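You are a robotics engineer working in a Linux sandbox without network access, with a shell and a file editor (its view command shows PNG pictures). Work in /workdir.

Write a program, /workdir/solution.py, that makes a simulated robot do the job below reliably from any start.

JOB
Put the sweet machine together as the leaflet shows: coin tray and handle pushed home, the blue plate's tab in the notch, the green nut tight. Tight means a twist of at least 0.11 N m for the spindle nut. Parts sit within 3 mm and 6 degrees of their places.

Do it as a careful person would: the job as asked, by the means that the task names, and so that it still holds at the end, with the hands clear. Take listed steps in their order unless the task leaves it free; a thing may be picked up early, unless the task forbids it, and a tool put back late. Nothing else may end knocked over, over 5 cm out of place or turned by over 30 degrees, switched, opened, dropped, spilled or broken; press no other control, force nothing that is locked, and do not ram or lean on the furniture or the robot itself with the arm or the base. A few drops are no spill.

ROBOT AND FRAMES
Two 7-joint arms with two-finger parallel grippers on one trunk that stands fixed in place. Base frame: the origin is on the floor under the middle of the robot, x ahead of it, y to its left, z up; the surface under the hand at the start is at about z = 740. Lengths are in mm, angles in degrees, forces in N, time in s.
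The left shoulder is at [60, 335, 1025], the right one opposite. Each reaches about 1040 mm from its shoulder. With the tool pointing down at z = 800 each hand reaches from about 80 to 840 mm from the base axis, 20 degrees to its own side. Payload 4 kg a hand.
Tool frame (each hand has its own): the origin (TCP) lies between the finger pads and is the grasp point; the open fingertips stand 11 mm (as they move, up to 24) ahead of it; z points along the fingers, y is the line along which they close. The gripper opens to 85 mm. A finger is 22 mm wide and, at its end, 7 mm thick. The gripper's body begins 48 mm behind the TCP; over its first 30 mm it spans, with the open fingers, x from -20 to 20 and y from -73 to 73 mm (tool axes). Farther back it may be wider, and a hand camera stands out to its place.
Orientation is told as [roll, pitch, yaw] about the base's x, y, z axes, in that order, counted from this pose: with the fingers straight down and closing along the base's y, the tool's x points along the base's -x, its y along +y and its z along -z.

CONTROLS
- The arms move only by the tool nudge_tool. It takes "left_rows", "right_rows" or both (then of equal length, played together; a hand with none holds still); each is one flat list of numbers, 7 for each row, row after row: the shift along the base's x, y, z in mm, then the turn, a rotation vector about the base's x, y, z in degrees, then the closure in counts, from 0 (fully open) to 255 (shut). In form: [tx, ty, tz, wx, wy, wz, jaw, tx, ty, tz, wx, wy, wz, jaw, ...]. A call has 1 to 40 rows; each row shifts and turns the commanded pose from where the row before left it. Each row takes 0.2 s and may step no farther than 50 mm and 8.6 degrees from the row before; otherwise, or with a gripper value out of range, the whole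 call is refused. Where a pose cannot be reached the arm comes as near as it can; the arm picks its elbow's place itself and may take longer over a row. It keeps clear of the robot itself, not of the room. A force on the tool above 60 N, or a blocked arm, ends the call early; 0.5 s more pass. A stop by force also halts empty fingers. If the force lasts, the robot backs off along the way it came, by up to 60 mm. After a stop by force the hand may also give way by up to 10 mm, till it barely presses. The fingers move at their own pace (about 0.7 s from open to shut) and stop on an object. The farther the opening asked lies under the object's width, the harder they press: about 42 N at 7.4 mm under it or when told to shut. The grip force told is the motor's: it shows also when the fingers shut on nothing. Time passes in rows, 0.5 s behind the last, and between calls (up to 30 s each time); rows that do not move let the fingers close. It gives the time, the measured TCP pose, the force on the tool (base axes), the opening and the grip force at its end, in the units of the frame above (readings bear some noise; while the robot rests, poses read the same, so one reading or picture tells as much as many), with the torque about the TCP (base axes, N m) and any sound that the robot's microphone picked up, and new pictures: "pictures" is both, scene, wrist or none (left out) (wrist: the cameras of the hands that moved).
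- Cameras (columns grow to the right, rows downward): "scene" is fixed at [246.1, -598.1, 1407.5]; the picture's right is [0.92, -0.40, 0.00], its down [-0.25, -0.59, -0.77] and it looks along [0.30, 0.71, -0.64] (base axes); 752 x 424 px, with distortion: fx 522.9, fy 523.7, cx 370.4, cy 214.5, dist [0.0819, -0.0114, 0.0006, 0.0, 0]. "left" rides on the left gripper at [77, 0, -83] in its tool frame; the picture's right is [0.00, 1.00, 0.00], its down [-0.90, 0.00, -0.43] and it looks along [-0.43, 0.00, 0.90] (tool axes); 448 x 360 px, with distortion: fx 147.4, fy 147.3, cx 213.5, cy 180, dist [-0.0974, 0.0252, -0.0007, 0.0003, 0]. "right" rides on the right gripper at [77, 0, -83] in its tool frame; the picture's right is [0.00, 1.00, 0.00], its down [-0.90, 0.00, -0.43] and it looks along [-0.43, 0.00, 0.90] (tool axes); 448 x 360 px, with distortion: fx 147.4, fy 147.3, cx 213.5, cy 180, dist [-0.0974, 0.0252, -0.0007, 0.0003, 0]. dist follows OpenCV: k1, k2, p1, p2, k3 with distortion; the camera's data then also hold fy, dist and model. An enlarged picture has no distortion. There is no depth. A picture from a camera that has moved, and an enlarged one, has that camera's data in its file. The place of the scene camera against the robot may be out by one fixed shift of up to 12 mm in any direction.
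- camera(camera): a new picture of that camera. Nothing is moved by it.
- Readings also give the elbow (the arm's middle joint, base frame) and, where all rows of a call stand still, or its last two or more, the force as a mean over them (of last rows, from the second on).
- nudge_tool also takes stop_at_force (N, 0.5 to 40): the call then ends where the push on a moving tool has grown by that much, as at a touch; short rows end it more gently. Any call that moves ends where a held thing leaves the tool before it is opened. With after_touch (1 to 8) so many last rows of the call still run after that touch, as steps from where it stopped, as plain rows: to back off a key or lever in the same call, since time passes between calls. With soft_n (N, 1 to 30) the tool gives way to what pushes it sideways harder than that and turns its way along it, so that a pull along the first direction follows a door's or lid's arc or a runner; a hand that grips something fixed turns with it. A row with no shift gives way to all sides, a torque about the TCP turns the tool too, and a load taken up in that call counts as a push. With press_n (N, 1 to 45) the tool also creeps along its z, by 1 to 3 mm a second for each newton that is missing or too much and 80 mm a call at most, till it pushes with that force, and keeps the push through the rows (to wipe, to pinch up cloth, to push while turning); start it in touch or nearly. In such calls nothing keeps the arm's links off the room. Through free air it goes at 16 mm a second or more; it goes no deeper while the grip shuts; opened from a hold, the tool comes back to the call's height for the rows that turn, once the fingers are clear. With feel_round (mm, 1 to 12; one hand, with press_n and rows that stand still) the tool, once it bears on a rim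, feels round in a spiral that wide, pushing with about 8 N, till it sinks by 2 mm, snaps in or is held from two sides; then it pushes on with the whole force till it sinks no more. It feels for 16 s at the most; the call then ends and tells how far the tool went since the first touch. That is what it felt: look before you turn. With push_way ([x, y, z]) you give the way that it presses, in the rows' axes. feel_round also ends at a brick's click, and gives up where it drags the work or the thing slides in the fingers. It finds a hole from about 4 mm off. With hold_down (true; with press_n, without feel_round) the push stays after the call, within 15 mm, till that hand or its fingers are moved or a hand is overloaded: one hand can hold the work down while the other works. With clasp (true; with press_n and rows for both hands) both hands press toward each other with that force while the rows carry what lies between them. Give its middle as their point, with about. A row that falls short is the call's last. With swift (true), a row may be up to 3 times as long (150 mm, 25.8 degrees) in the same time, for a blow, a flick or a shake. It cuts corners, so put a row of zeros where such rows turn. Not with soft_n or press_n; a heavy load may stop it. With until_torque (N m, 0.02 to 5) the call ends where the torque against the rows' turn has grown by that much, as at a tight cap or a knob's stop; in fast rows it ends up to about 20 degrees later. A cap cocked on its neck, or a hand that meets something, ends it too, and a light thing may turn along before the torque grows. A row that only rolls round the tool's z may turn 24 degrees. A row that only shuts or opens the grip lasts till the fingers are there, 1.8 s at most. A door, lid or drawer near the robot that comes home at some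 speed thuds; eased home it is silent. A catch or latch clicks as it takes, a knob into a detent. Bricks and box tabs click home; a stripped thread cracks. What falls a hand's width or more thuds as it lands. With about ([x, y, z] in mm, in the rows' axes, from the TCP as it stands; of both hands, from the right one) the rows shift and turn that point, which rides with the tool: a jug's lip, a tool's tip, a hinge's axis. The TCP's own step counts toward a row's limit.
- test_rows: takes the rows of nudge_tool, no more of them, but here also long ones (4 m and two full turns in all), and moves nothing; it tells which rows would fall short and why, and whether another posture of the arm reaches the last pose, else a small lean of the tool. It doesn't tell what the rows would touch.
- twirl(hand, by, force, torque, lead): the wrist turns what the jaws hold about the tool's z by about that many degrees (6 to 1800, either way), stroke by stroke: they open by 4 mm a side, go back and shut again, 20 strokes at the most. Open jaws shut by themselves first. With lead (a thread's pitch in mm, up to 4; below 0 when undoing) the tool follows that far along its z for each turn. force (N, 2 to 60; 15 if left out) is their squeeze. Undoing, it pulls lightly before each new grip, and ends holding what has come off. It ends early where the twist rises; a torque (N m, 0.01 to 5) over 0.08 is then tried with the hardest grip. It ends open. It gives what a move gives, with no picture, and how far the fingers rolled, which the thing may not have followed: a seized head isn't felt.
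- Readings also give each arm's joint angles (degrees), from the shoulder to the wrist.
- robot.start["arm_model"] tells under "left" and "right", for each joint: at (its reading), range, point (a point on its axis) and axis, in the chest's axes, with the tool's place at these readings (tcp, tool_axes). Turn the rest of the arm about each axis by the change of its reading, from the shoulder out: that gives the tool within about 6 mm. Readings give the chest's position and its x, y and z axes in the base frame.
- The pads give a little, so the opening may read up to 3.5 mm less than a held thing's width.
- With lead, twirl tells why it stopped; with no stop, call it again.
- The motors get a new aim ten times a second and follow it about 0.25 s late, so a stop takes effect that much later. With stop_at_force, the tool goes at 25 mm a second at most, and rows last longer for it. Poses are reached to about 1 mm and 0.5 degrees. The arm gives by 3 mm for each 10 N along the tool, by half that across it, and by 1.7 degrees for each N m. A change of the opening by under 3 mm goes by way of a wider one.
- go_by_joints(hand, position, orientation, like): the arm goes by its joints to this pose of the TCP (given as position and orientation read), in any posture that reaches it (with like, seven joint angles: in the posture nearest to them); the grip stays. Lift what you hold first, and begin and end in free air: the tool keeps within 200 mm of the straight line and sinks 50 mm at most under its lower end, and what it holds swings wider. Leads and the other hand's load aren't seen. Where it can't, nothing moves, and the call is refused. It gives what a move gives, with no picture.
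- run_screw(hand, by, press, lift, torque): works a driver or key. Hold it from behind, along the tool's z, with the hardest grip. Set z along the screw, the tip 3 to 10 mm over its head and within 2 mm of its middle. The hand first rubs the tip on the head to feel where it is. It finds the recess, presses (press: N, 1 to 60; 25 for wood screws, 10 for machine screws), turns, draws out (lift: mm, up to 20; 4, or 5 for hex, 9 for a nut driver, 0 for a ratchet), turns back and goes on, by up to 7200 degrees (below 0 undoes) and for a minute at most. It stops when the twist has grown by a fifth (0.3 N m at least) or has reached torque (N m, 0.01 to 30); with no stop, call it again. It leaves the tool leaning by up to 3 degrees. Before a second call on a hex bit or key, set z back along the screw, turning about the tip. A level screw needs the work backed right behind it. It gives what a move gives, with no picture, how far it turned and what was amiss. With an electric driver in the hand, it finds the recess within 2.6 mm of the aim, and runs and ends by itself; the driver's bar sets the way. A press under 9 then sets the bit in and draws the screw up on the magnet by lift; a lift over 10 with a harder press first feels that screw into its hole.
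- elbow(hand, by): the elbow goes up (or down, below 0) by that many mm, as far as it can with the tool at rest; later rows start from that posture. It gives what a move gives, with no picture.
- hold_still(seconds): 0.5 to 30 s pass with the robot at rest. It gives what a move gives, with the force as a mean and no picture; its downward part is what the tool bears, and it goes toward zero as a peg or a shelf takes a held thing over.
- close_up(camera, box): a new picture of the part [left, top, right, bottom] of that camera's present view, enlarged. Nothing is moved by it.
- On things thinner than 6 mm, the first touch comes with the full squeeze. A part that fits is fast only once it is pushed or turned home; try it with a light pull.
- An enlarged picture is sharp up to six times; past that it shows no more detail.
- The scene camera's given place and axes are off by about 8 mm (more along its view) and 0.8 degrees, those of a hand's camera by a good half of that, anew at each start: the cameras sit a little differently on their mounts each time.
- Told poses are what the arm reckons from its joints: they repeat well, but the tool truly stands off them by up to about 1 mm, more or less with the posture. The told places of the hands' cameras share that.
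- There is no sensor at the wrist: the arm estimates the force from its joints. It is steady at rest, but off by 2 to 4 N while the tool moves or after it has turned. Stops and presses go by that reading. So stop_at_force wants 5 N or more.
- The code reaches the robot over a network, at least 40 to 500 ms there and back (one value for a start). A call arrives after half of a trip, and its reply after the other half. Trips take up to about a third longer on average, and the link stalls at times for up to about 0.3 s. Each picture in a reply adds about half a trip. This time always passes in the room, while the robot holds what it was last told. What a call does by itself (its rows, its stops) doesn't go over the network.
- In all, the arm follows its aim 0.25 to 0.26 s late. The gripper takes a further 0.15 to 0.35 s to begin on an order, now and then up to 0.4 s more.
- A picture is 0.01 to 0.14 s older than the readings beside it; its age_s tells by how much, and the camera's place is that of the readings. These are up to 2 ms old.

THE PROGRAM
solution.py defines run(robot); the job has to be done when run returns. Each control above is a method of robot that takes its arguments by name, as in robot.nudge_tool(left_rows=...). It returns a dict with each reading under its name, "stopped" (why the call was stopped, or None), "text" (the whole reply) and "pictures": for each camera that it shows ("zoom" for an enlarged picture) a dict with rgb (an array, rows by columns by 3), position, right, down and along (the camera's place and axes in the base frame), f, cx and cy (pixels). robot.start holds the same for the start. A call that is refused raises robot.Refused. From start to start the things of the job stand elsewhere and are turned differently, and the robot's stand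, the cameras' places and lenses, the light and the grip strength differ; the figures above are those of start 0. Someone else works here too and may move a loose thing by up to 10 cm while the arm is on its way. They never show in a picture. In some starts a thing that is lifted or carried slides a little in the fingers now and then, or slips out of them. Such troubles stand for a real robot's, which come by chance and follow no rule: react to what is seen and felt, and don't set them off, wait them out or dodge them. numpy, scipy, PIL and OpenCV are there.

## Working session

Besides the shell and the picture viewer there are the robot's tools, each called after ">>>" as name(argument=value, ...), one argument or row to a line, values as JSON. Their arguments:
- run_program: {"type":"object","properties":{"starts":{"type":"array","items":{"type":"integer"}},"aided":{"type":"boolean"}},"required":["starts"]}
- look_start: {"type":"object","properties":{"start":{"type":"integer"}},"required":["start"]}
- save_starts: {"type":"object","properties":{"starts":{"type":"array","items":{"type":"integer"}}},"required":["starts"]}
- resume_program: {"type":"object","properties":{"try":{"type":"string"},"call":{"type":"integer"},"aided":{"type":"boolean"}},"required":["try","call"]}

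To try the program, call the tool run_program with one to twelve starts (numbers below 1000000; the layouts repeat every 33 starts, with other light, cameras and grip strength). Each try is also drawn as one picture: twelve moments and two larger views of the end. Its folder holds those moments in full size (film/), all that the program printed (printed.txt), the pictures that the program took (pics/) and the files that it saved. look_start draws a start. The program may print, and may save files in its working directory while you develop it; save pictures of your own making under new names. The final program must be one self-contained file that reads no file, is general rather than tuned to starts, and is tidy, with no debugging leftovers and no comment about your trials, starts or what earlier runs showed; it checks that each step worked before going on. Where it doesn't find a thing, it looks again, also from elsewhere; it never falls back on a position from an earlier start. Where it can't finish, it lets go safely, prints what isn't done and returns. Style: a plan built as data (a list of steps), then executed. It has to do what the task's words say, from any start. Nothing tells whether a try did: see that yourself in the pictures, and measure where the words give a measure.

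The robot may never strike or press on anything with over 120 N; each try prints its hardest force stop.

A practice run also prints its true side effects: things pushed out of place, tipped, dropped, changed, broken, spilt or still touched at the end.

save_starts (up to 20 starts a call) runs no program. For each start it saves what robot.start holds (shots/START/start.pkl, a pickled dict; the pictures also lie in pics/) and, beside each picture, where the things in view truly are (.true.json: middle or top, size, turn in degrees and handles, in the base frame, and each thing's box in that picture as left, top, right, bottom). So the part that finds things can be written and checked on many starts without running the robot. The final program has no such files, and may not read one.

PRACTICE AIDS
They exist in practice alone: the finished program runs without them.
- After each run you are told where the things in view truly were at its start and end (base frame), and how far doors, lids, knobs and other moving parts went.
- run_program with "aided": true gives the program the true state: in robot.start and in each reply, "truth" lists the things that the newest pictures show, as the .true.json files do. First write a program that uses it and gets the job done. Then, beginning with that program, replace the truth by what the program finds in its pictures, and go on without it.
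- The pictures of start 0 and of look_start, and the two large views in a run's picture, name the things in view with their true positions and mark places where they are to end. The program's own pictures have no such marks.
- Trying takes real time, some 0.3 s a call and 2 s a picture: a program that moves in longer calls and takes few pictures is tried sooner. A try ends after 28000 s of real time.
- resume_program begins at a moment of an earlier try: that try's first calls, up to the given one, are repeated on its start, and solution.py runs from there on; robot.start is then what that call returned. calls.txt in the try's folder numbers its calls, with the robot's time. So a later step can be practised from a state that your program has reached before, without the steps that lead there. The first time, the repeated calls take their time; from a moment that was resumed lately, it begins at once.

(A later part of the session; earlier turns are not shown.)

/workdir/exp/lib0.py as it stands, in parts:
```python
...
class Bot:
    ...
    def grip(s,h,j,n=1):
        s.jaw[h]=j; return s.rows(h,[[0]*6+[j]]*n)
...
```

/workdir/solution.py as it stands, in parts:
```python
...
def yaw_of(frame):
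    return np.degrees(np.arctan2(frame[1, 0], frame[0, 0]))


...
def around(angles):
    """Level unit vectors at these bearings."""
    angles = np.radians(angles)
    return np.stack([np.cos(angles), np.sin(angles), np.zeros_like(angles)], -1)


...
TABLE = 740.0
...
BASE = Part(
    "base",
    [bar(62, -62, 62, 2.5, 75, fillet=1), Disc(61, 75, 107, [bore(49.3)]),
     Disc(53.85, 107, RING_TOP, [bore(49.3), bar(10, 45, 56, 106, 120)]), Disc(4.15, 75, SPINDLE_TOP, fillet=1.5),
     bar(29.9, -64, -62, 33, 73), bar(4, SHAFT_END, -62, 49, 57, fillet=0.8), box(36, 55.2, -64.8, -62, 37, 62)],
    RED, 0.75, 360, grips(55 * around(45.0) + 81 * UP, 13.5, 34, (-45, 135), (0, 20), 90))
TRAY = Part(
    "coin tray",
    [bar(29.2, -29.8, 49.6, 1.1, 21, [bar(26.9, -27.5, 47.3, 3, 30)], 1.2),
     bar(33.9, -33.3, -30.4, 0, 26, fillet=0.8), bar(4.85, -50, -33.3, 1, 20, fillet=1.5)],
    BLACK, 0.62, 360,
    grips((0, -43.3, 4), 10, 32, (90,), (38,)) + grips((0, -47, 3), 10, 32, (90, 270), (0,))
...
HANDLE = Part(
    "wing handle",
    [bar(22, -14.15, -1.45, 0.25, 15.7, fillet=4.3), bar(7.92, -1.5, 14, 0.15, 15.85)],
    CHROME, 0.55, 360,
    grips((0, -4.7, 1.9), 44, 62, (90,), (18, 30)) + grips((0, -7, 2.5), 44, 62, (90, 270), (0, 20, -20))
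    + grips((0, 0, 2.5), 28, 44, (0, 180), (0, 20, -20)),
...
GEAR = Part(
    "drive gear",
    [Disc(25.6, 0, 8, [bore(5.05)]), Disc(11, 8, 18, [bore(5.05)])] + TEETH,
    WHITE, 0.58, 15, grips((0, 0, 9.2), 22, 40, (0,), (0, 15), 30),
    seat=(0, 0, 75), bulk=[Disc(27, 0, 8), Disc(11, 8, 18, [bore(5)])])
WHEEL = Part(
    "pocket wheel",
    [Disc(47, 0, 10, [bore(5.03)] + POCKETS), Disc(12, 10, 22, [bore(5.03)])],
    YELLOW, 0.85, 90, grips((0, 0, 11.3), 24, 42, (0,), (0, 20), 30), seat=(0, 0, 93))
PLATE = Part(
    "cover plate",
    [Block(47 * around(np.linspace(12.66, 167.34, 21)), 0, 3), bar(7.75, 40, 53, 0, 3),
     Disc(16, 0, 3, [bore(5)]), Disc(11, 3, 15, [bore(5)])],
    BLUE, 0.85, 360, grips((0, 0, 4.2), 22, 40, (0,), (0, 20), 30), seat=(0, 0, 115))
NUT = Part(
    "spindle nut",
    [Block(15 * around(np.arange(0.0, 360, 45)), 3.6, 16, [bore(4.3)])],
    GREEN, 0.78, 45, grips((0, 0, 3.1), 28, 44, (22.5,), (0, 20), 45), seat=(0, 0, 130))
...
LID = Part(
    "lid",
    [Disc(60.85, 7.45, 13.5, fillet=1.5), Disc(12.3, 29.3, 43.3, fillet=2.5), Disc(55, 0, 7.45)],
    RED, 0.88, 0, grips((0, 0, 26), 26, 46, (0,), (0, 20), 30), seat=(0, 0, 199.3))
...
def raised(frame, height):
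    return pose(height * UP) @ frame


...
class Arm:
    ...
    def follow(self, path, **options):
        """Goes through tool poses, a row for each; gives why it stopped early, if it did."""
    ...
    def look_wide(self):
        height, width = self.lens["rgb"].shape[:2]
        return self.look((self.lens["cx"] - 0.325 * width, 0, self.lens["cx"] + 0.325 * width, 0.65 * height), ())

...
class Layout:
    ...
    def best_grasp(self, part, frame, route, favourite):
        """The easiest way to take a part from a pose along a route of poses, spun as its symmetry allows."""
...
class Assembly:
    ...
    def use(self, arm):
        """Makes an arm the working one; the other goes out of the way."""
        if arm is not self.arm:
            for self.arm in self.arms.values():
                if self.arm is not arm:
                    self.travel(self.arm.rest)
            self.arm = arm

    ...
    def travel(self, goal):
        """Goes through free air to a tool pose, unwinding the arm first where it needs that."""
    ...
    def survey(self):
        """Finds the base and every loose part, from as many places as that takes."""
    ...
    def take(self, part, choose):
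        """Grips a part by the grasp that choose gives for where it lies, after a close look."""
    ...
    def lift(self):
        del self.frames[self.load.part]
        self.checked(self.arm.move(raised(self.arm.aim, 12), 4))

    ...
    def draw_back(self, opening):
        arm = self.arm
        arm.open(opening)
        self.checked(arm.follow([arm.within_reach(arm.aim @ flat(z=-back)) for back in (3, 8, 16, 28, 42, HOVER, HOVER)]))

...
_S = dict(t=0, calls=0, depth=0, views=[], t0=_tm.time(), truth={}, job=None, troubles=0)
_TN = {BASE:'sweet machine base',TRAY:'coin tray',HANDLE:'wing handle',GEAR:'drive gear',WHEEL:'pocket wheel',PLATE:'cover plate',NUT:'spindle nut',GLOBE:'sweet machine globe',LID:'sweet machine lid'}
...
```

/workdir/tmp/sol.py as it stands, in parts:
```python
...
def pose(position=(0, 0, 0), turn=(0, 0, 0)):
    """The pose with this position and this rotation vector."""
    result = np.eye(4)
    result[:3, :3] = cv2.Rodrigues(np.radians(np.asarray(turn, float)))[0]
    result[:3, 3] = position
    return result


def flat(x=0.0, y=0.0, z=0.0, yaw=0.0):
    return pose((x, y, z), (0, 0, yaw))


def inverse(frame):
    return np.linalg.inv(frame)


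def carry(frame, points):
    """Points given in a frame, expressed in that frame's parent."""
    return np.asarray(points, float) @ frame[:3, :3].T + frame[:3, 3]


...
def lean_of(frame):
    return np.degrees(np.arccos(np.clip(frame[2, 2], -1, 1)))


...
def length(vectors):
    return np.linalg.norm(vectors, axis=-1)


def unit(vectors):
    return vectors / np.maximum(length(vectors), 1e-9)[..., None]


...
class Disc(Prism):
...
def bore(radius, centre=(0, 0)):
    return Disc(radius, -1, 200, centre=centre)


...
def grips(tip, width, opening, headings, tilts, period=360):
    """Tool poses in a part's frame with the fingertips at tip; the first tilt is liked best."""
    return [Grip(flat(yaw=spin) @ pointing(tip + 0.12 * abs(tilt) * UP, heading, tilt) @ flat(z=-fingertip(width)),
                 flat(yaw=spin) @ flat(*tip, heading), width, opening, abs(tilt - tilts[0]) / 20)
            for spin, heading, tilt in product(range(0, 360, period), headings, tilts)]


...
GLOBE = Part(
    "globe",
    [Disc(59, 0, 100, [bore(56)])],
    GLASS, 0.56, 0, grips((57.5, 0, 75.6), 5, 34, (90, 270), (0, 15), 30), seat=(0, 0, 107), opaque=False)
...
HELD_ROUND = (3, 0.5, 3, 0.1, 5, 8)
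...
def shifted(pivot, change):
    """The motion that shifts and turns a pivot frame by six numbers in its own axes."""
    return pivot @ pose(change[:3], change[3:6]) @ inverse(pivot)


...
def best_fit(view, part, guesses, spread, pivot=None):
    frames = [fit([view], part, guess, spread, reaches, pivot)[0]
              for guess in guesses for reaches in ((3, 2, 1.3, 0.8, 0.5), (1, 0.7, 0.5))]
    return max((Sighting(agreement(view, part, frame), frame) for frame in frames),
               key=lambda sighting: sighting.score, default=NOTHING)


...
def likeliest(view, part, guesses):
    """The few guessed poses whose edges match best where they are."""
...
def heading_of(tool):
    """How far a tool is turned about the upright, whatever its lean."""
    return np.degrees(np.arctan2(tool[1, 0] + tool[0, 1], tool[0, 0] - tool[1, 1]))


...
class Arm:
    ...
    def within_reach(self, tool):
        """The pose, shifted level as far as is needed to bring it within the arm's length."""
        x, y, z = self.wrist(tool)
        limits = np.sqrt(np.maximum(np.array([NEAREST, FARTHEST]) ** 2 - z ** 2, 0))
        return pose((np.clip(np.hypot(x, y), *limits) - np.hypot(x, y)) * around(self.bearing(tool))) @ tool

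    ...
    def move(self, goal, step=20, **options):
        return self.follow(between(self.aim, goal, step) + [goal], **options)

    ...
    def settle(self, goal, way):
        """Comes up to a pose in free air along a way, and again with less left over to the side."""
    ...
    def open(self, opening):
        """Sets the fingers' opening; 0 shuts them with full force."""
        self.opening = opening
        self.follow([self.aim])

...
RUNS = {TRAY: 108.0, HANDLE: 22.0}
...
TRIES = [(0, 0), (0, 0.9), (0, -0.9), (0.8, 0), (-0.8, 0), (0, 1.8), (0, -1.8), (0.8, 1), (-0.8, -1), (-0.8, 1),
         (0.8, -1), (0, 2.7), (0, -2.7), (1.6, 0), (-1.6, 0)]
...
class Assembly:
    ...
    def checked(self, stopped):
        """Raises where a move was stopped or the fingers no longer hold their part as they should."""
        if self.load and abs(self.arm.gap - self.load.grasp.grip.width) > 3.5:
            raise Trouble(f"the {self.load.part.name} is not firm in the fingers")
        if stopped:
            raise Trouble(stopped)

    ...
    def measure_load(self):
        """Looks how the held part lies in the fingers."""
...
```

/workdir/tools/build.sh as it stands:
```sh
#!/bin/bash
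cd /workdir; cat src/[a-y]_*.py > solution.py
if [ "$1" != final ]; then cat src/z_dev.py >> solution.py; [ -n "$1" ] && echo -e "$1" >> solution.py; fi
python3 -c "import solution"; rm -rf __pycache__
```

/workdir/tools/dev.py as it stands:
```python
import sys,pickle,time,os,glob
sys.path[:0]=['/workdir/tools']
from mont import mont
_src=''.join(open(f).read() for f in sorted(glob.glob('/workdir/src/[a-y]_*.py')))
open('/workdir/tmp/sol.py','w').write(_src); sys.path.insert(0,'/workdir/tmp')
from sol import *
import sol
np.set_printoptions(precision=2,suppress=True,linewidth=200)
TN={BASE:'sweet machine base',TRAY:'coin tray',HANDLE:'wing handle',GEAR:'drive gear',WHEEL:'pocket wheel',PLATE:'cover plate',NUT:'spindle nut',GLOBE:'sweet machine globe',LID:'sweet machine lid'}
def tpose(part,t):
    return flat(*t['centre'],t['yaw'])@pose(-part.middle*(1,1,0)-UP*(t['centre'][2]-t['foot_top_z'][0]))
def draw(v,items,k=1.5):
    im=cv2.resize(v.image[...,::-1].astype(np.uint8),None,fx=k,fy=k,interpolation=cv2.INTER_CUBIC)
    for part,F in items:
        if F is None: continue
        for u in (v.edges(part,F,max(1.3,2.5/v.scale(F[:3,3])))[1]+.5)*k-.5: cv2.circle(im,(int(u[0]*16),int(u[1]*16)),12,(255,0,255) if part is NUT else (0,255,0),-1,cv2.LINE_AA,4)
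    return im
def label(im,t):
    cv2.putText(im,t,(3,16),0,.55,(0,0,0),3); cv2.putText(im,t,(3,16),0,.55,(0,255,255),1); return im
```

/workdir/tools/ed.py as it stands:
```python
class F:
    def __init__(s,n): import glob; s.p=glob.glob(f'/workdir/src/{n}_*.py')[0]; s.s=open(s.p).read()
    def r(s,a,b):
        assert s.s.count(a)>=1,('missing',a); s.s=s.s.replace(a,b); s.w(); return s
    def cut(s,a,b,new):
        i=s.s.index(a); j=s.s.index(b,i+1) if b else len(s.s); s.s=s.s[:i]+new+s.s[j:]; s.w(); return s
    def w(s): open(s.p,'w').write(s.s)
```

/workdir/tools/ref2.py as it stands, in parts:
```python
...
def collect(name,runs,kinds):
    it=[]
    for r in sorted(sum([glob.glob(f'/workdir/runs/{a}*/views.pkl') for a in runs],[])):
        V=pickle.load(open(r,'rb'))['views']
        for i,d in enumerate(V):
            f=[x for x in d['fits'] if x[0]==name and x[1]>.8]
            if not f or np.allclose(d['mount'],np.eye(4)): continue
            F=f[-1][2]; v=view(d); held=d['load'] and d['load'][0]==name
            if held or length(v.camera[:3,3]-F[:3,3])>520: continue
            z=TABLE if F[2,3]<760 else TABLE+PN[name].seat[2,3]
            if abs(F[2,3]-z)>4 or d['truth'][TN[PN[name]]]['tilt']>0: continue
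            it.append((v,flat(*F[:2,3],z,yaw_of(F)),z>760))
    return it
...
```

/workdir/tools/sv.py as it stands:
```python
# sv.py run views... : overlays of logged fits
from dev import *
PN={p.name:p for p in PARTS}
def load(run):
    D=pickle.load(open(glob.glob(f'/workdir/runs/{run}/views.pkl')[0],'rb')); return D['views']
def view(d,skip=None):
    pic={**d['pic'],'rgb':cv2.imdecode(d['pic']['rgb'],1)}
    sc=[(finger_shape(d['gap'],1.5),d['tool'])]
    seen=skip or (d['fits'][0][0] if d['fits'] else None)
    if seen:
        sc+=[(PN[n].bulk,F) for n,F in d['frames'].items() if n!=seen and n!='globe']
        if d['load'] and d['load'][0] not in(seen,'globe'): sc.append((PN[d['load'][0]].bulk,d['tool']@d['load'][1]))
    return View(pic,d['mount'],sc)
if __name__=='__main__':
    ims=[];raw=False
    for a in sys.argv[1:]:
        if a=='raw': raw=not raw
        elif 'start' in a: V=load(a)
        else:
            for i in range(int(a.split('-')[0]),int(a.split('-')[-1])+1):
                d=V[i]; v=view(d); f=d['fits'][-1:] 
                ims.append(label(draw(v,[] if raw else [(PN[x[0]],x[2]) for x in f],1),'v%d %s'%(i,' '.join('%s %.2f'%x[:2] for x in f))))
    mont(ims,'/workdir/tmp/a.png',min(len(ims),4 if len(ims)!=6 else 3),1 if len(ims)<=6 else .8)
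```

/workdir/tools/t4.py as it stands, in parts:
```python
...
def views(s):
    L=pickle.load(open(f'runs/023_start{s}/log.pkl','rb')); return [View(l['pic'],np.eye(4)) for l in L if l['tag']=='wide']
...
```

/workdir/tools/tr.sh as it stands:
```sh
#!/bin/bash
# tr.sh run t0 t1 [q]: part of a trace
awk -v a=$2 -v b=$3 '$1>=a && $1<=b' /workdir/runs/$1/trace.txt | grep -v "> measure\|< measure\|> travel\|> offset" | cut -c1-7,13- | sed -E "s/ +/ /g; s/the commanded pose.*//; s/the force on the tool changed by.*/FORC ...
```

```bash
cd /workdir/tools && cat > /tmp/e.py <<'EOF'
from ed import F
F('b').r('[Disc(59, 0, 100, [bore(56)])]','[Disc(58.15, 0, 100.2, [bore(54.65)])]').r('GLASS, 0.56, 0, grips((57.5, 0, 75.6)','GLASS, 0.68, 0, grips((55.8, 0, 75.6)')\
 .r('[Disc(60.85, 7.45, 13.5, fillet=1.5), Disc(12.3, 29.3, 43.3, fillet=2.5), Disc(55, 0, 7.45)]','[Disc(60.85, 7.8, 13.65, fillet=1.5), Disc(12.6, 28, 43.1, fillet=2.4), Disc(53, 0, 7.8)]')
EOF
PYTHONPATH=.:$PYTHONPATH python3 /tmp/e.py; cat > t8.py <<'EOF'
# held round parts: estimate minus truth (tool-level x, y, z) for variants
from sv import *
def A(v,p,b,piv,g):
    found=best_fit(v,p,[b],HELD_ROUND,piv)
    return found
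def B(v,p,b,piv,g):
    ray=unit(piv[:3,3]-v.camera[:3,3])
    guesses=[shifted(piv,(x,0,z,0,pitch,0))@b for x,z,pitch in product(np.arange(-12,13,1.5),(-6,0,6),range(-15,16,5))]
    return best_fit(v,p,[b,pose(4*ray)@b,pose(-4*ray)@b]+likeliest(v,p,guesses),HELD_ROUND,piv)
def C(v,p,b,piv,g): return best_fit(v,p,[b],(3,.5,.02,.02,.02,8 if p is not GLOBE else .5),piv)
for name in sys.argv[1].split(','):
  for r in sorted(sum([glob.glob(f'/workdir/runs/{a}*/views.pkl') for a in sys.argv[2:]],[])):
    V=pickle.load(open(r,'rb'))['views']; nom=None
    for i,d in enumerate(V):
        if not d['load']: nom=None; continue
        if nom is None: nom=d['load'][1]; k=0
        if d['load'][0].endswith(name) and d['fits'] and d['fits'][0][0]==d['load'][0] and k<1:
            k+=1; p=PN[d['load'][0]]; v=view(d); g=min(p.grips,key=lambda g:np.abs(g.tool-d['load'][2]).sum())
            b=d['tool']@nom@d['load'][2]@inverse(g.tool); piv=b@g.pivot; t=d['truth'][TN[p]]; R=flat(yaw=heading_of(d['tool']))[:3,:3]
            E=lambda F:'%4.1f %4.1f %4.1f l%.0f'%(*((carry(F,p.middle)-t['centre'])@R),lean_of(F))
            print(name,r.split('/')[3].replace('_start','/').ljust(6),'tilt',int(t['tilt']),'nom',E(b),*['| %.2f %s'%(s.score,E(s.frame)) for s in (m(v,p,b,piv,g) for m in (C,A,B))])
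EOF
python3 t8.py lid,globe 030 032
```

```text
lid 030/10 tilt 0 nom -1.0 -0.4 -0.8 l0 | 0.98 -1.7 -1.3 -0.8 l0 | 1.06 -1.4 -1.3 -1.7 l0 | 1.06 -1.6 -1.3 -1.7 l0
lid 030/11 tilt 0 nom -0.0 -0.3  0.6 l0 | 1.03 -0.2 -0.2  0.6 l0 | 1.02 -0.3 -0.2  0.5 l0 | 1.02 -0.3 -0.2  0.5 l0
lid 030/12 tilt 0 nom  0.7 -0.5 -0.2 l0 | 1.07  1.2 -0.3 -0.2 l0 | 1.08  1.1 -0.3 -0.5 l0 | 1.08  1.1 -0.3 -0.5 l1
lid 030/14 tilt 0 nom  0.9  0.0  0.9 l0 | 1.03  0.9 -0.5  0.9 l0 | 1.03  0.9 -0.5  0.9 l0 | 1.03  0.9 -0.5  0.9 l0
lid 030/16 tilt 0 nom  0.8  0.3  0.7 l0 | 1.03  1.2 -0.0  0.7 l0 | 1.04  1.4  0.1  0.1 l0 | 1.04  1.4  0.1  0.1 l0
lid 030/17 tilt 0 nom  0.4  0.0  0.6 l0 | 1.06  0.6 -0.1  0.6 l0 | 1.03  0.8 -0.1  0.5 l1 | 1.07  0.6 -0.1  0.6 l0
lid 032/11 tilt 0 nom -1.0  0.2  0.3 l0 | 1.06 -0.8  0.7  0.3 l0 | 1.07 -0.9  0.7  0.2 l0 | 1.07 -0.9  0.7  0.2 l0
lid 032/18 tilt 0 nom  0.8 -0.6  0.1 l0 | 1.06  1.2 -0.6  0.1 l0 | 1.05  1.2 -0.6 -0.1 l0 | 1.06  1.0 -0.8 -0.3 l0
lid 032/19 tilt 0 nom -0.7  0.4  0.1 l0 | 1.07 -0.4  0.3  0.1 l0 | 1.07 -0.5  0.3 -0.1 l0 | 1.08 -0.6  0.3 -0.0 l0
lid 032/2  tilt 0 nom -0.0  0.4  0.8 l0 | 0.95 -0.0 -0.3  0.8 l0 | 1.04 -0.1 -0.2  0.1 l1 | 1.06  0.2 -0.2 -0.0 l0
lid 032/3  tilt 0 nom -0.0  0.5  0.8 l0 | 1.05 -0.2 -0.9  0.8 l0 | 1.05 -0.1 -0.9  0.5 l0 | 1.07 -0.3 -1.1  0.6 l0
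lid 032/4  tilt 0 nom -0.4 -0.2  0.4 l0 | 1.05  0.5  0.6  0.4 l0 | 1.03  0.3  0.6  0.3 l0 | 1.06  0.5  0.6  0.2 l0
globe 030/10 tilt 0 nom  1.8 -0.7 -1.3 l0 | 0.56  1.0 -2.3 -1.3 l0 | 0.67  0.9  0.5 -2.0 l1 | 1.00  0.3  0.7  0.3 l0
globe 030/11 tilt 5 nom -0.4 -1.2 -1.5 l0 | 0.45  1.0 -0.3 -1.5 l0 | 0.47  0.8 -1.3 -0.7 l1 | 0.83 -0.4 -0.4  2.0 l5
globe 030/12 tilt 0 nom  2.4 -1.3  0.1 l0 | 1.12  0.6 -1.4  0.1 l0 | 1.16  0.7 -1.0 -0.3 l0 | 1.16  0.7 -1.0 -0.3 l0
globe 030/14 tilt 1 nom  3.4 -0.9 -1.9 l0 | 0.46  1.8 -0.3 -1.9 l0 | 0.47  3.0 -0.4 -1.7 l1 | 0.72 -0.4 -0.6  4.3 l1
globe 030/16 tilt 0 nom  1.0 -0.4 -0.7 l0 | 0.98 -0.2 -0.6 -0.7 l0 | 1.07 -0.3 -0.3 -1.5 l0 | 1.07 -0.3 -0.3 -1.5 l0
globe 030/17 tilt 3 nom  1.4 -0.5  0.0 l0 | 0.48  1.0 -0.7  0.0 l0 | 0.69  2.9  0.6  0.5 l1 | 0.70 -1.2  0.6  0.4 l5
globe 032/11 tilt 1 nom  2.7 -0.3 -1.1 l0 | 0.47  2.6 -0.7 -1.1 l0 | 0.55  2.4 -1.5  1.0 l0 | 0.67 -1.0  0.4 -1.7 l0
globe 032/18 tilt 0 nom  3.0  0.4 -2.1 l0 | 0.43  1.3  0.2 -2.1 l0 | 0.46  1.6  0.4 -1.9 l0 | 0.69 -1.7  0.7  2.6 l0
globe 032/19 tilt 1 nom  0.4 -0.6 -1.2 l0 | 0.80  0.3 -0.2 -1.2 l0 | 1.13  0.6 -0.8  0.4 l0 | 1.13  0.6 -0.8  0.4 l0
globe 032/2  tilt 0 nom  0.0 -0.7 -1.5 l0 | 0.65 -0.2 -0.4 -1.5 l0 | 1.04 -0.2 -0.4  0.4 l0 | 1.04 -0.2 -0.4  0.4 l0
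globe 032/3  tilt 1 nom  3.5 -0.2 -2.2 l0 | 0.48  3.2 -0.9 -2.2 l0 | 0.52  2.6 -0.7 -2.3 l1 | 0.83 -0.3 -0.9  1.4 l0
globe 032/4  tilt 0 nom -0.2 -0.7 -2.4 l0 | 0.71 -0.8 -0.1 -2.4 l0 | 1.04 -0.4 -0.8 -0.5 l0 | 1.04 -0.4 -0.8 -0.5 l0
```

```bash
cd /workdir/tools && python3 - <<'EOF'
s=open('t8.py').read()
s=s.replace("def C(","""def D(v,p,b,piv,g):
    guesses=[shifted(piv,(x,0,z,0,pitch,0))@b for x,z,pitch in product(np.arange(-10.5,11,1.5),np.arange(-7.5,8,2.5),(-15,-10,-6,-3,0,3,6,10,15))]
    return best_fit(v,p,[b]+likeliest(v,p,guesses),(3,.5,3,.1,5,8),piv)
def G(v,p,b,piv,g):
    guesses=[shifted(piv,(x,0,z,0,pitch,0))@b for x,z,pitch in product(np.arange(-10.5,11,1.5),np.arange(-7.5,8,2.5),(-15,-10,-6,-3,0,3,6,10,15))]
    return best_fit(v,p,[b]+likeliest(v,p,guesses),(3,.5,3,1,5,8),piv)
def C(""").replace("(C,A,B)","(B,D,G)")
open('t8.py','w').write(s)
EOF
time python3 t8.py globe 030 032
```

```text
globe 030/10 tilt 0 nom  1.8 -0.7 -1.3 l0 | 1.00  0.3  0.7  0.3 l0 | 1.00  0.3  0.7  0.3 l0 | 1.00  0.3  0.7  0.3 l1
globe 030/11 tilt 5 nom -0.4 -1.2 -1.5 l0 | 0.83 -0.4 -0.4  2.0 l5 | 1.05 -0.2  0.0  0.8 l5 | 1.06 -0.2  0.1  0.7 l5
globe 030/12 tilt 0 nom  2.4 -1.3  0.1 l0 | 1.16  0.7 -1.0 -0.3 l0 | 1.16  0.7 -1.0 -0.3 l0 | 1.16  0.7 -1.0 -0.3 l0
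globe 030/14 tilt 1 nom  3.4 -0.9 -1.9 l0 | 0.72 -0.4 -0.6  4.3 l1 | 0.84 -0.0 -1.0  1.9 l0 | 1.10  0.1 -0.8  1.6 l1
globe 030/16 tilt 0 nom  1.0 -0.4 -0.7 l0 | 1.07 -0.3 -0.3 -1.5 l0 | 1.07 -0.3 -0.3 -1.5 l0 | 1.07 -0.3 -0.3 -1.6 l0
globe 030/17 tilt 3 nom  1.4 -0.5  0.0 l0 | 0.70 -1.2  0.6  0.4 l5 | 0.98  0.9  0.0  0.9 l3 | 0.98  0.9  0.0  0.9 l3
globe 032/11 tilt 1 nom  2.7 -0.3 -1.1 l0 | 0.67 -1.0  0.4 -1.7 l0 | 1.05 -0.7  0.3  1.1 l0 | 1.06 -0.7  0.3  1.1 l1
globe 032/18 tilt 0 nom  3.0  0.4 -2.1 l0 | 0.69 -1.7  0.7  2.6 l0 | 0.97 -1.6 -0.1 -0.2 l0 | 0.97 -1.6 -0.2 -0.3 l0
globe 032/19 tilt 1 nom  0.4 -0.6 -1.2 l0 | 1.13  0.6 -0.8  0.4 l0 | 1.13  0.6 -0.8  0.4 l0 | 1.13  0.6 -0.8  0.4 l0
globe 032/2  tilt 0 nom  0.0 -0.7 -1.5 l0 | 1.04 -0.2 -0.4  0.4 l0 | 1.04 -0.2 -0.4  0.4 l0 | 1.04 -0.2 -0.3  0.4 l0
globe 032/3  tilt 1 nom  3.5 -0.2 -2.2 l0 | 0.83 -0.3 -0.9  1.4 l0 | 1.11 -0.5 -0.5  0.5 l0 | 1.15 -0.4 -0.4  0.6 l1
globe 032/4  tilt 0 nom -0.2 -0.7 -2.4 l0 | 1.04 -0.4 -0.8 -0.5 l0 | 1.04 -0.4 -0.8 -0.5 l0 | 1.03 -0.4 -0.8 -0.5 l0
real	2m7.568s
user	2m7.525s
sys	0m0.116s
```

```bash
cd /workdir/tools && ./tr.sh 032_start3 228 250 | grep -v "<" | cut -c1-150 | tail -12; echo; ./tr.sh 032_start4 150 200 | grep -v "<" | cut -c1-150 | head -40
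```

```text
 234 144 > take coin tray .
 241.6 146 . n l 27 [20.3 -93.6 1.9] -> [459 -204.9 821.8] [0 0.2 2.4] e [-1.5 0.8 -0.6] F [-2 0 -2] Tz -0.25 g 32 0 
 241.6 147 FIT v58 coin tray 1.06 [413.2 -205.8 740] y91.9 l0 n3 TRUE d[-1.6 1.2] y92 l0 z740
 243.8 148 . n l 3 [-0.3 1.4 -20] -> [459 -203.5 801.9] [0.1 0.2 1.9] e [-1.2 0.8 -0.5] F [-1 -0 -2] Tz -0.33 g 32 0 
 245.9 149 . n l 8 [0 0 -35] {saf14} -> [459.4 -204.1 788.6] [-0.2 0.1 1.9] e [-0.8 0.2 21.2] F [0 1 2] Tz -0.01 g 32 0 row 6 (left hand): FORCE
 245.9 149 TROUBLE stopped in row 6 (left hand): FORCE
 245.9 149 > recover
 245.9 149 > free_hand
 245.9 149 > draw_back 32
 246.8 150 . n l 1 [0 0 0] -> [459 -204.1 788.7] [-0.2 0.1 1.9] e [-0.4 0 0.1] F [-0 1 2] Tz 0 g 32 0 
 249 151 . n l 7 [0.1 0.2 55] -> [459.1 -203.6 843.8] [-0.2 0.1 1.9] e [-0.4 0.3 0.2] F [1 -1 -1] Tz 0 g 32 0 
 249 151 > survey

 150 97 . n r 1 [0 0 0] -> [519.4 -115.6 768.8] [0.2 37.9 -55.2] e [1.8 0.2 1.1] F [1 -0 -0] Tz 0.06 g 9.9 30 
 150 97 > lift
 151.7 98 . n r 5 [0 0 12] -> [519.5 -115.5 780.5] [0.2 37.9 -55.2] e [1.9 0.3 0.8] F [1 1 -2] Tz -0.04 g 9.9 30 
 151.7 98 > bring
 157.3 100 . n r 23 [39.5 218.7 45.8] -> [559.6 102 826.2] [0.2 37.9 158.1] e [2.5 -0.9 0.7] F [-0 -0 -2] Tz -0.22 g 9.9 30 
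 157.3 101 FIT v38 base 1.15 [755.7 23 740.5] y-112.1 l0.1 n3 TRUE d[0.4 1.4] y-113 l0 z740
 157.3 102 FIT v39 coin tray 0.88 [614.4 81.1 797.1] y-112 l0.2 n1 TRUE d[1.2 0.2] y-112 l3 z793
 157.3 102 HELD coin tray [-0.44 -1.30 1.10] [0 -0 -0]
 160.3 103 . n r 4 [14.4 -6.4 -38] -> [574 95.8 788] [0.1 37.9 158.1] e [2.4 -0.7 0.5] F [0 -0 -2] Tz -0.18 g 9.9 30 
 161.8 104 . n r 4 [0 0 -12] -> [573.9 96.3 776.1] [0.1 37.9 158.1] e [2.3 -0.2 0.6] F [0 -0 -3] Tz -0.15 g 9.9 30 
 161.8 104 > pass_gate ((0,-83.50,1.20),(0,0,0.10))
 163.6 105 . n r 6 [22.7 -9.2 0] -> [596.1 86.8 776.1] [0.1 37.9 158.1] e [1.8 -0.5 0.6] F [-1 -0 -1] Tz -0.17 g 9.9 30 
 163.6 106 FIT v40 coin tray 0.83 [650.4 66.2 747] y-112 l0.1 n1 TRUE d[0.3 0.3] y-112 l3 z742
 163.6 106 HELD coin tray [-0.86 -1.28 0.77] [0 -0 -0]
 165.6 107 . n r 5 [0.5 -0.2 0] -> [596.6 87 776.2] [0.1 37.9 158.1] e [1.9 -0.1 0.7] F [-1 2 -2] Tz -0.33 g 9.9 30 
 167.5 108 . n r 6 [-1.9 0.1 -0.7] -> [594.8 86.8 775.6] [0.1 37.9 158.1] e [0.1 -0.3 0.1] F [0 0 -2] Tz -0.18 g 9.9 30 
 169.2 109 . n r 5 [6 -2.2 -0.2] -> [599.2 86.1 775.7] [0.1 37.7 157.9] e [-1.6 1.5 0.3] F [-5 2 -2] Tz -0.42 g 9.9 30 
 170.5 110 . n r 3 [-6 2.4 0.1] -> [595.3 86.7 775.6] [0.1 37.9 158.1] e [0.6 -0.4 0.1] F [1 1 -2] Tz -0.27 g 9.9 29 
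 172.1 111 . n r 5 [-0 0 -0.9] -> [595.3 87 774.4] [0.1 37.9 158.1] e [0.6 -0.1 -0.2] F [-0 0 -2] Tz -0.13 g 9.9 30 
 173.6 112 . n r 4 [5.5 -2.4 0.1] -> [599 86.1 774.8] [0.2 37.8 157.9] e [-1.8 1.5 0.3] F [-4 1 0] Tz -0.26 g 9.9 29 
 174.9 113 . n r 3 [-6 2.4 0.1] -> [595.2 86.7 774.5] [0.1 37.9 158.1] e [0.5 -0.4 -0.1] F [1 0 -2] Tz -0.09 g 9.9 30 
 176.6 114 . n r 5 [0 -0 1.8] -> [594.7 87 776.3] [0.1 37.9 158.1] e [-0.1 -0.1 -0.1] F [-1 0 -2] Tz -0.13 g 9.9 30 
 178.3 115 . n r 5 [6.1 -2.4 -0] -> [599.1 85.8 776.7] [0.1 37.9 158] e [-1.7 1.2 0.4] F [-2 1 -1] Tz -0.26 g 9.9 29 
 179.5 116 . n r 3 [-6 2.4 0.1] -> [594.7 87.2 776.2] [0.1 37.9 158.1] e [-0.1 0.1 -0.2] F [1 -1 -1] Tz -0.04 g 9.9 30 
 181.2 117 . n r 5 [-0.3 -0.7 -0.9] -> [594.6 85.7 775.2] [0.1 37.9 158.1] e [0.2 -0.6 -0.3] F [-1 1 -2] Tz -0.16 g 9.9 30 
 182.9 118 . n r 5 [-0.2 0.6 0.3] -> [594.5 86.7 775.9] [0.1 37.9 158.1] e [0.1 0.4 0.4] F [-0 0 -3] Tz -0.22 g 9.9 30 
 184.6 119 . n r 5 [-0.1 -0.4 -0.4] -> [594.2 86 775.9] [0.1 37.9 158.1] e [-0.2 -0.3 0.4] F [0 1 -3] Tz -0.29 g 9.9 29 
 186.2 120 . n r 5 [6.3 -2.1 -0.5] -> [599.1 85.8 775.6] [0.1 37.8 158] e [-1.4 1.9 0.2] F [-3 2 -1] Tz -0.23 g 9.9 29 
 187.5 121 . n r 3 [-6 2.4 0.1] -> [595.1 86.7 775.4] [0.1 37.9 158.1] e [0.7 0.4 -0.1] F [-0 0 -2] Tz -0.16 g 9.9 30 
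 189.2 122 . n r 5 [0.6 1.5 0] -> [595.4 88.4 775] [0.1 37.9 158.1] e [0.4 0.6 -0.5] F [0 0 -1] Tz -0.35 g 9.9 30 
 190.8 123 . n r 5 [-0.4 -0.6 0.5] -> [595.4 87.1 775.4] [0.1 37.9 158.1] e [0.4 -0.7 -0.1] F [0 -2 -2] Tz -0.15 g 9.9 30 
 192.5 124 . n r 5 [-0.4 0.7 0.1] -> [594.9 87.8 776.1] [0.1 37.9 158.1] e [-0.1 -0 0.6] F [0 1 -1] Tz -0.21 g 9.9 30 
 194.2 125 . n r 5 [6.2 -2.4 -0.7] -> [599.4 86.7 775.5] [0.1 37.8 158] e [-1.7 1.3 0.1] F [-3 2 -1] Tz -0.24 g 9.9 30 
 195.5 126 . n r 3 [-6 2.4 0.1] -> [595.3 87.7 775.1] [0.1 37.9 158.1] e [0.3 -0.1 -0.4] F [0 -1 -2] Tz -0.18 g 9.9 30 
 195.5 127 FIT v41 coin tray 0.93 [649.6 67.1 746] y-112 l0.1 n1 TRUE d[0.4 1.1] y-112 l3 z741
 195.5 127 HELD coin tray [-0.85 -1.21 0.78] [0 -0 -0]
 197.6 128 . n r 5 [-0.3 -0.7 -1.8] -> [594.9 86.8 773.7] [0.1 37.9 158.1] e [0.2 -0.4 0] F [-0 0 -2] Tz -0.26 g 9.9 30 
 199.2 129 . n r 5 [5.9 -2.1 -0.1] -> [599.1 86.6 773.6] [0.1 38 158] e [-1.7 1.9 0] F [-3 2 -0] Tz -0.32 g 9.9 30 
```

```bash
cd /workdir/tools && cat > /tmp/e.py <<'EOF'
from ed import F
F('b').r('grips((0, -47, 3), 10','grips((0, -48.5, 3), 10')
F('c').r('HELD_ROUND = (3, 0.5, 3, 0.1, 5, 8)','HELD_ROUND = (3, 0.5, 3, 0.7, 5, 8)')
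f=F('f')
f.r('''                       for x, z, pitch in product(np.arange(-12, 13, 1.5), (-6, 0, 6), range(-15, 16, 5))]
''','''                       for x, z, pitch in product(*SLIDES)]
''').r('''            guesses = [shifted(pivot, (x, 0, z, 0, pitch, 0)) @ before
                       for x''','''            guesses = [shifted(pivot, (x, 0, z, 0, pitch, 0)) @ before for x''')
f.r('''STATIONS = [''','''# How a part may have slid between the fingers: across them, along them, and tipped.
SLIDES = np.arange(-10.5, 11, 1.5), np.arange(-7.5, 8, 2.5), (-15, -10, -6, -3, 0, 3, 6, 10, 15)

STATIONS = [''')
f.r('''        self.checked(self.arm.move(self.arm.within_reach(tool @ flat(z=-35))) or self.arm.move(tool, 5, stop_at_force=14))
''','''        self.arm.settle(self.arm.within_reach(tool @ flat(z=-32)), tool[:3, 2])
        self.checked(self.arm.move(tool, 5, stop_at_force=14))
''')
f.r('''        for number, (x, y) in enumerate(TRIES):
            if number % 5 == 0:
                self.measure_load()
''','''        for x, y in TRIES:
            self.measure_load()
''')
f.r('return short < 2.8 and angle < 5.5','return short < 2.9 and angle < 5.5 and (part in RUNS or length(relative[:2, 3]) < 2.3)')
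EOF
PYTHONPATH=.:$PYTHONPATH python3 /tmp/e.py; cat t3.py | head -30; grep -h "held th" ../runs/02[4-9]*/trace.txt ../runs/03*/trace.txt | wc -l;  for r in ../runs/02[6-9]*/trace.txt ../runs/03*/trace.txt; do awk -v r=$r '/> take/{p=$6" "$7} /> lift/{t=$1; n++} /held th/{s=s sprintf(" [%s +%.1fs %s]",p,$1-t,gensub(/.*-> (\[[^]]*\]).*/,"\\1",1))} END{if(s) print gensub(/.*runs.(.*).trace.*/,"\\1",1,r),n,"lifts",s}' $r; done
```

```text
from dev import *
def m2(v,p,F,ppm):
    sh=min(1,ppm/v.scale(F[:3,3])); fld=v.edge_field(sh); _,px,ac=v.edges(p,F)
    if len(px)<30: return 0
    q=(px+.5)*sh-.5; z=sample(fld.real.copy(),q[None])[0]+1j*sample(fld.imag.copy(),q[None])[0]
    return np.mean((z*(ac@(1,-1j))**2).real)
R={p:([],[]) for p in PARTS}
for s in (1,2,6,8,13,15):
    L=pickle.load(open(f'runs/023_start{s}/log.pkl','rb')); T={}
    for l in L:
        if l['tag']=='wide': T.update(l['truth'])
    for l in L:
        if l['tag']=='wide': continue
        v=View(l['pic'],np.eye(4)); q=[p for p in PARTS if TN[p]==l['tag']][0]; tq=tpose(q,T[l['tag']])
        for p in PARTS:
            if not .45<p.size/q.size<2.2: continue
            f=recognise(v,p,pose(carry(tq,q.middle*(1,1,0))-p.middle*(1,1,0)),20,(20,20,5,.02,.02,20))
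            if f.score: R[p][p is q].append((f.score,m2(v,p,f.frame,.8),m2(v,p,f.frame,1.5)))
for p in PARTS: print(p.name,'true',np.sort(R[p][1],0)[:2].T.ravel(),np.median(R[p][1],0),'false max',np.max(R[p][0],0))
6
028_start0 12 lifts  [lid . +3.9s [628.8 -171.4 936.4]] [lid . +4.0s [634.4 -175.5 957.7]]
028_start4 10 lifts  [coin tray +3.9s [511.3 -125.6 809.4]]
030_start11 11 lifts  [drive gear +4.3s [384.3 109.9 899.0]]
032_start11 10 lifts  [cover plate +2.8s [472.7 -217.4 784.4]]
032_start3 12 lifts  [drive gear +4.3s [512.6 -10.3 796.1]]
```

```bash
cd /workdir && cat > tmp/x.py <<'EOF'

def _run(robot):
    job=Assembly(robot); job.survey(); job.calibrated=list(job.arms.values())
    def tp(part):
        t=_S['truth'][_TN[part]]; return flat(*t['centre'][:2],TABLE,t['yaw'])@pose(-part.middle*(1,1,0))
    def measure(part,swing=0):
        robot.camera(camera='scene'); b=job.frames[part]; job.frames[part]=tp(part) if part.period==360 else flat(*tp(part)[:3,3],yaw_of(b)); return length((b-job.frames[part])[:3,3])
    job.measure=measure
    rng=np.random.default_rng(int(job.frames[BASE][0,3]))
    for part,H in ((HANDLE,90),(NUT,170),(GEAR,170),(TRAY,56),(PLATE,170),(WHEEL,170),(LID,220),(GLOBE,180)):
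        out=[]
        for k in (.35,.6,.85,1):
            try:
                job.take(part,lambda: job.layout.best_grasp(part,job.frames[part],[job.frames[part]],job.arm)); F=job.frames[part]; job.lift(); a=job.arm
                up=raised(a.aim,k*H-12); way=around(rng.uniform(0,360)); 
                a.move(a.within_reach(up),25)
                if k>.5:
                    a.move(a.within_reach(pose(-45*way)@up),25)
                a.opening=job.load.grasp.grip.opening
                a.follow([a.within_reach(pose((s if k>.5 else 0)*way)@up) for s in (-25,-5,15,25,25,25)]); job.load=None
                job.travel(a.rest); robot.camera(camera='scene'); t=_S['truth'][_TN[part]]
                out.append('h%d:t%d,d%d,z%d'%(k*H,t['tilt'],length(np.array(t['centre'][:2])-carry(F,part.middle)[:2]),t['foot_top_z'][0]-740))
                job.frames[part]=tp(part)
                if t['tilt']>5 or abs(t['foot_top_z'][0]-740)>3: break
            except Trouble as e:
                out.append(str(e)[:30]); job.load=None; job.draw_back(60); job.frames[part]=tp(part); break
        print(part.name,*out)
    for side,st in STATIONS[:2]:
        job.use(job.arms[side]); job.arm.opening=85; job.travel(st); job.arm.look_wide()
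EOF
tools/build.sh; cat tmp/x.py >> solution.py
```

```text
(no output)
```

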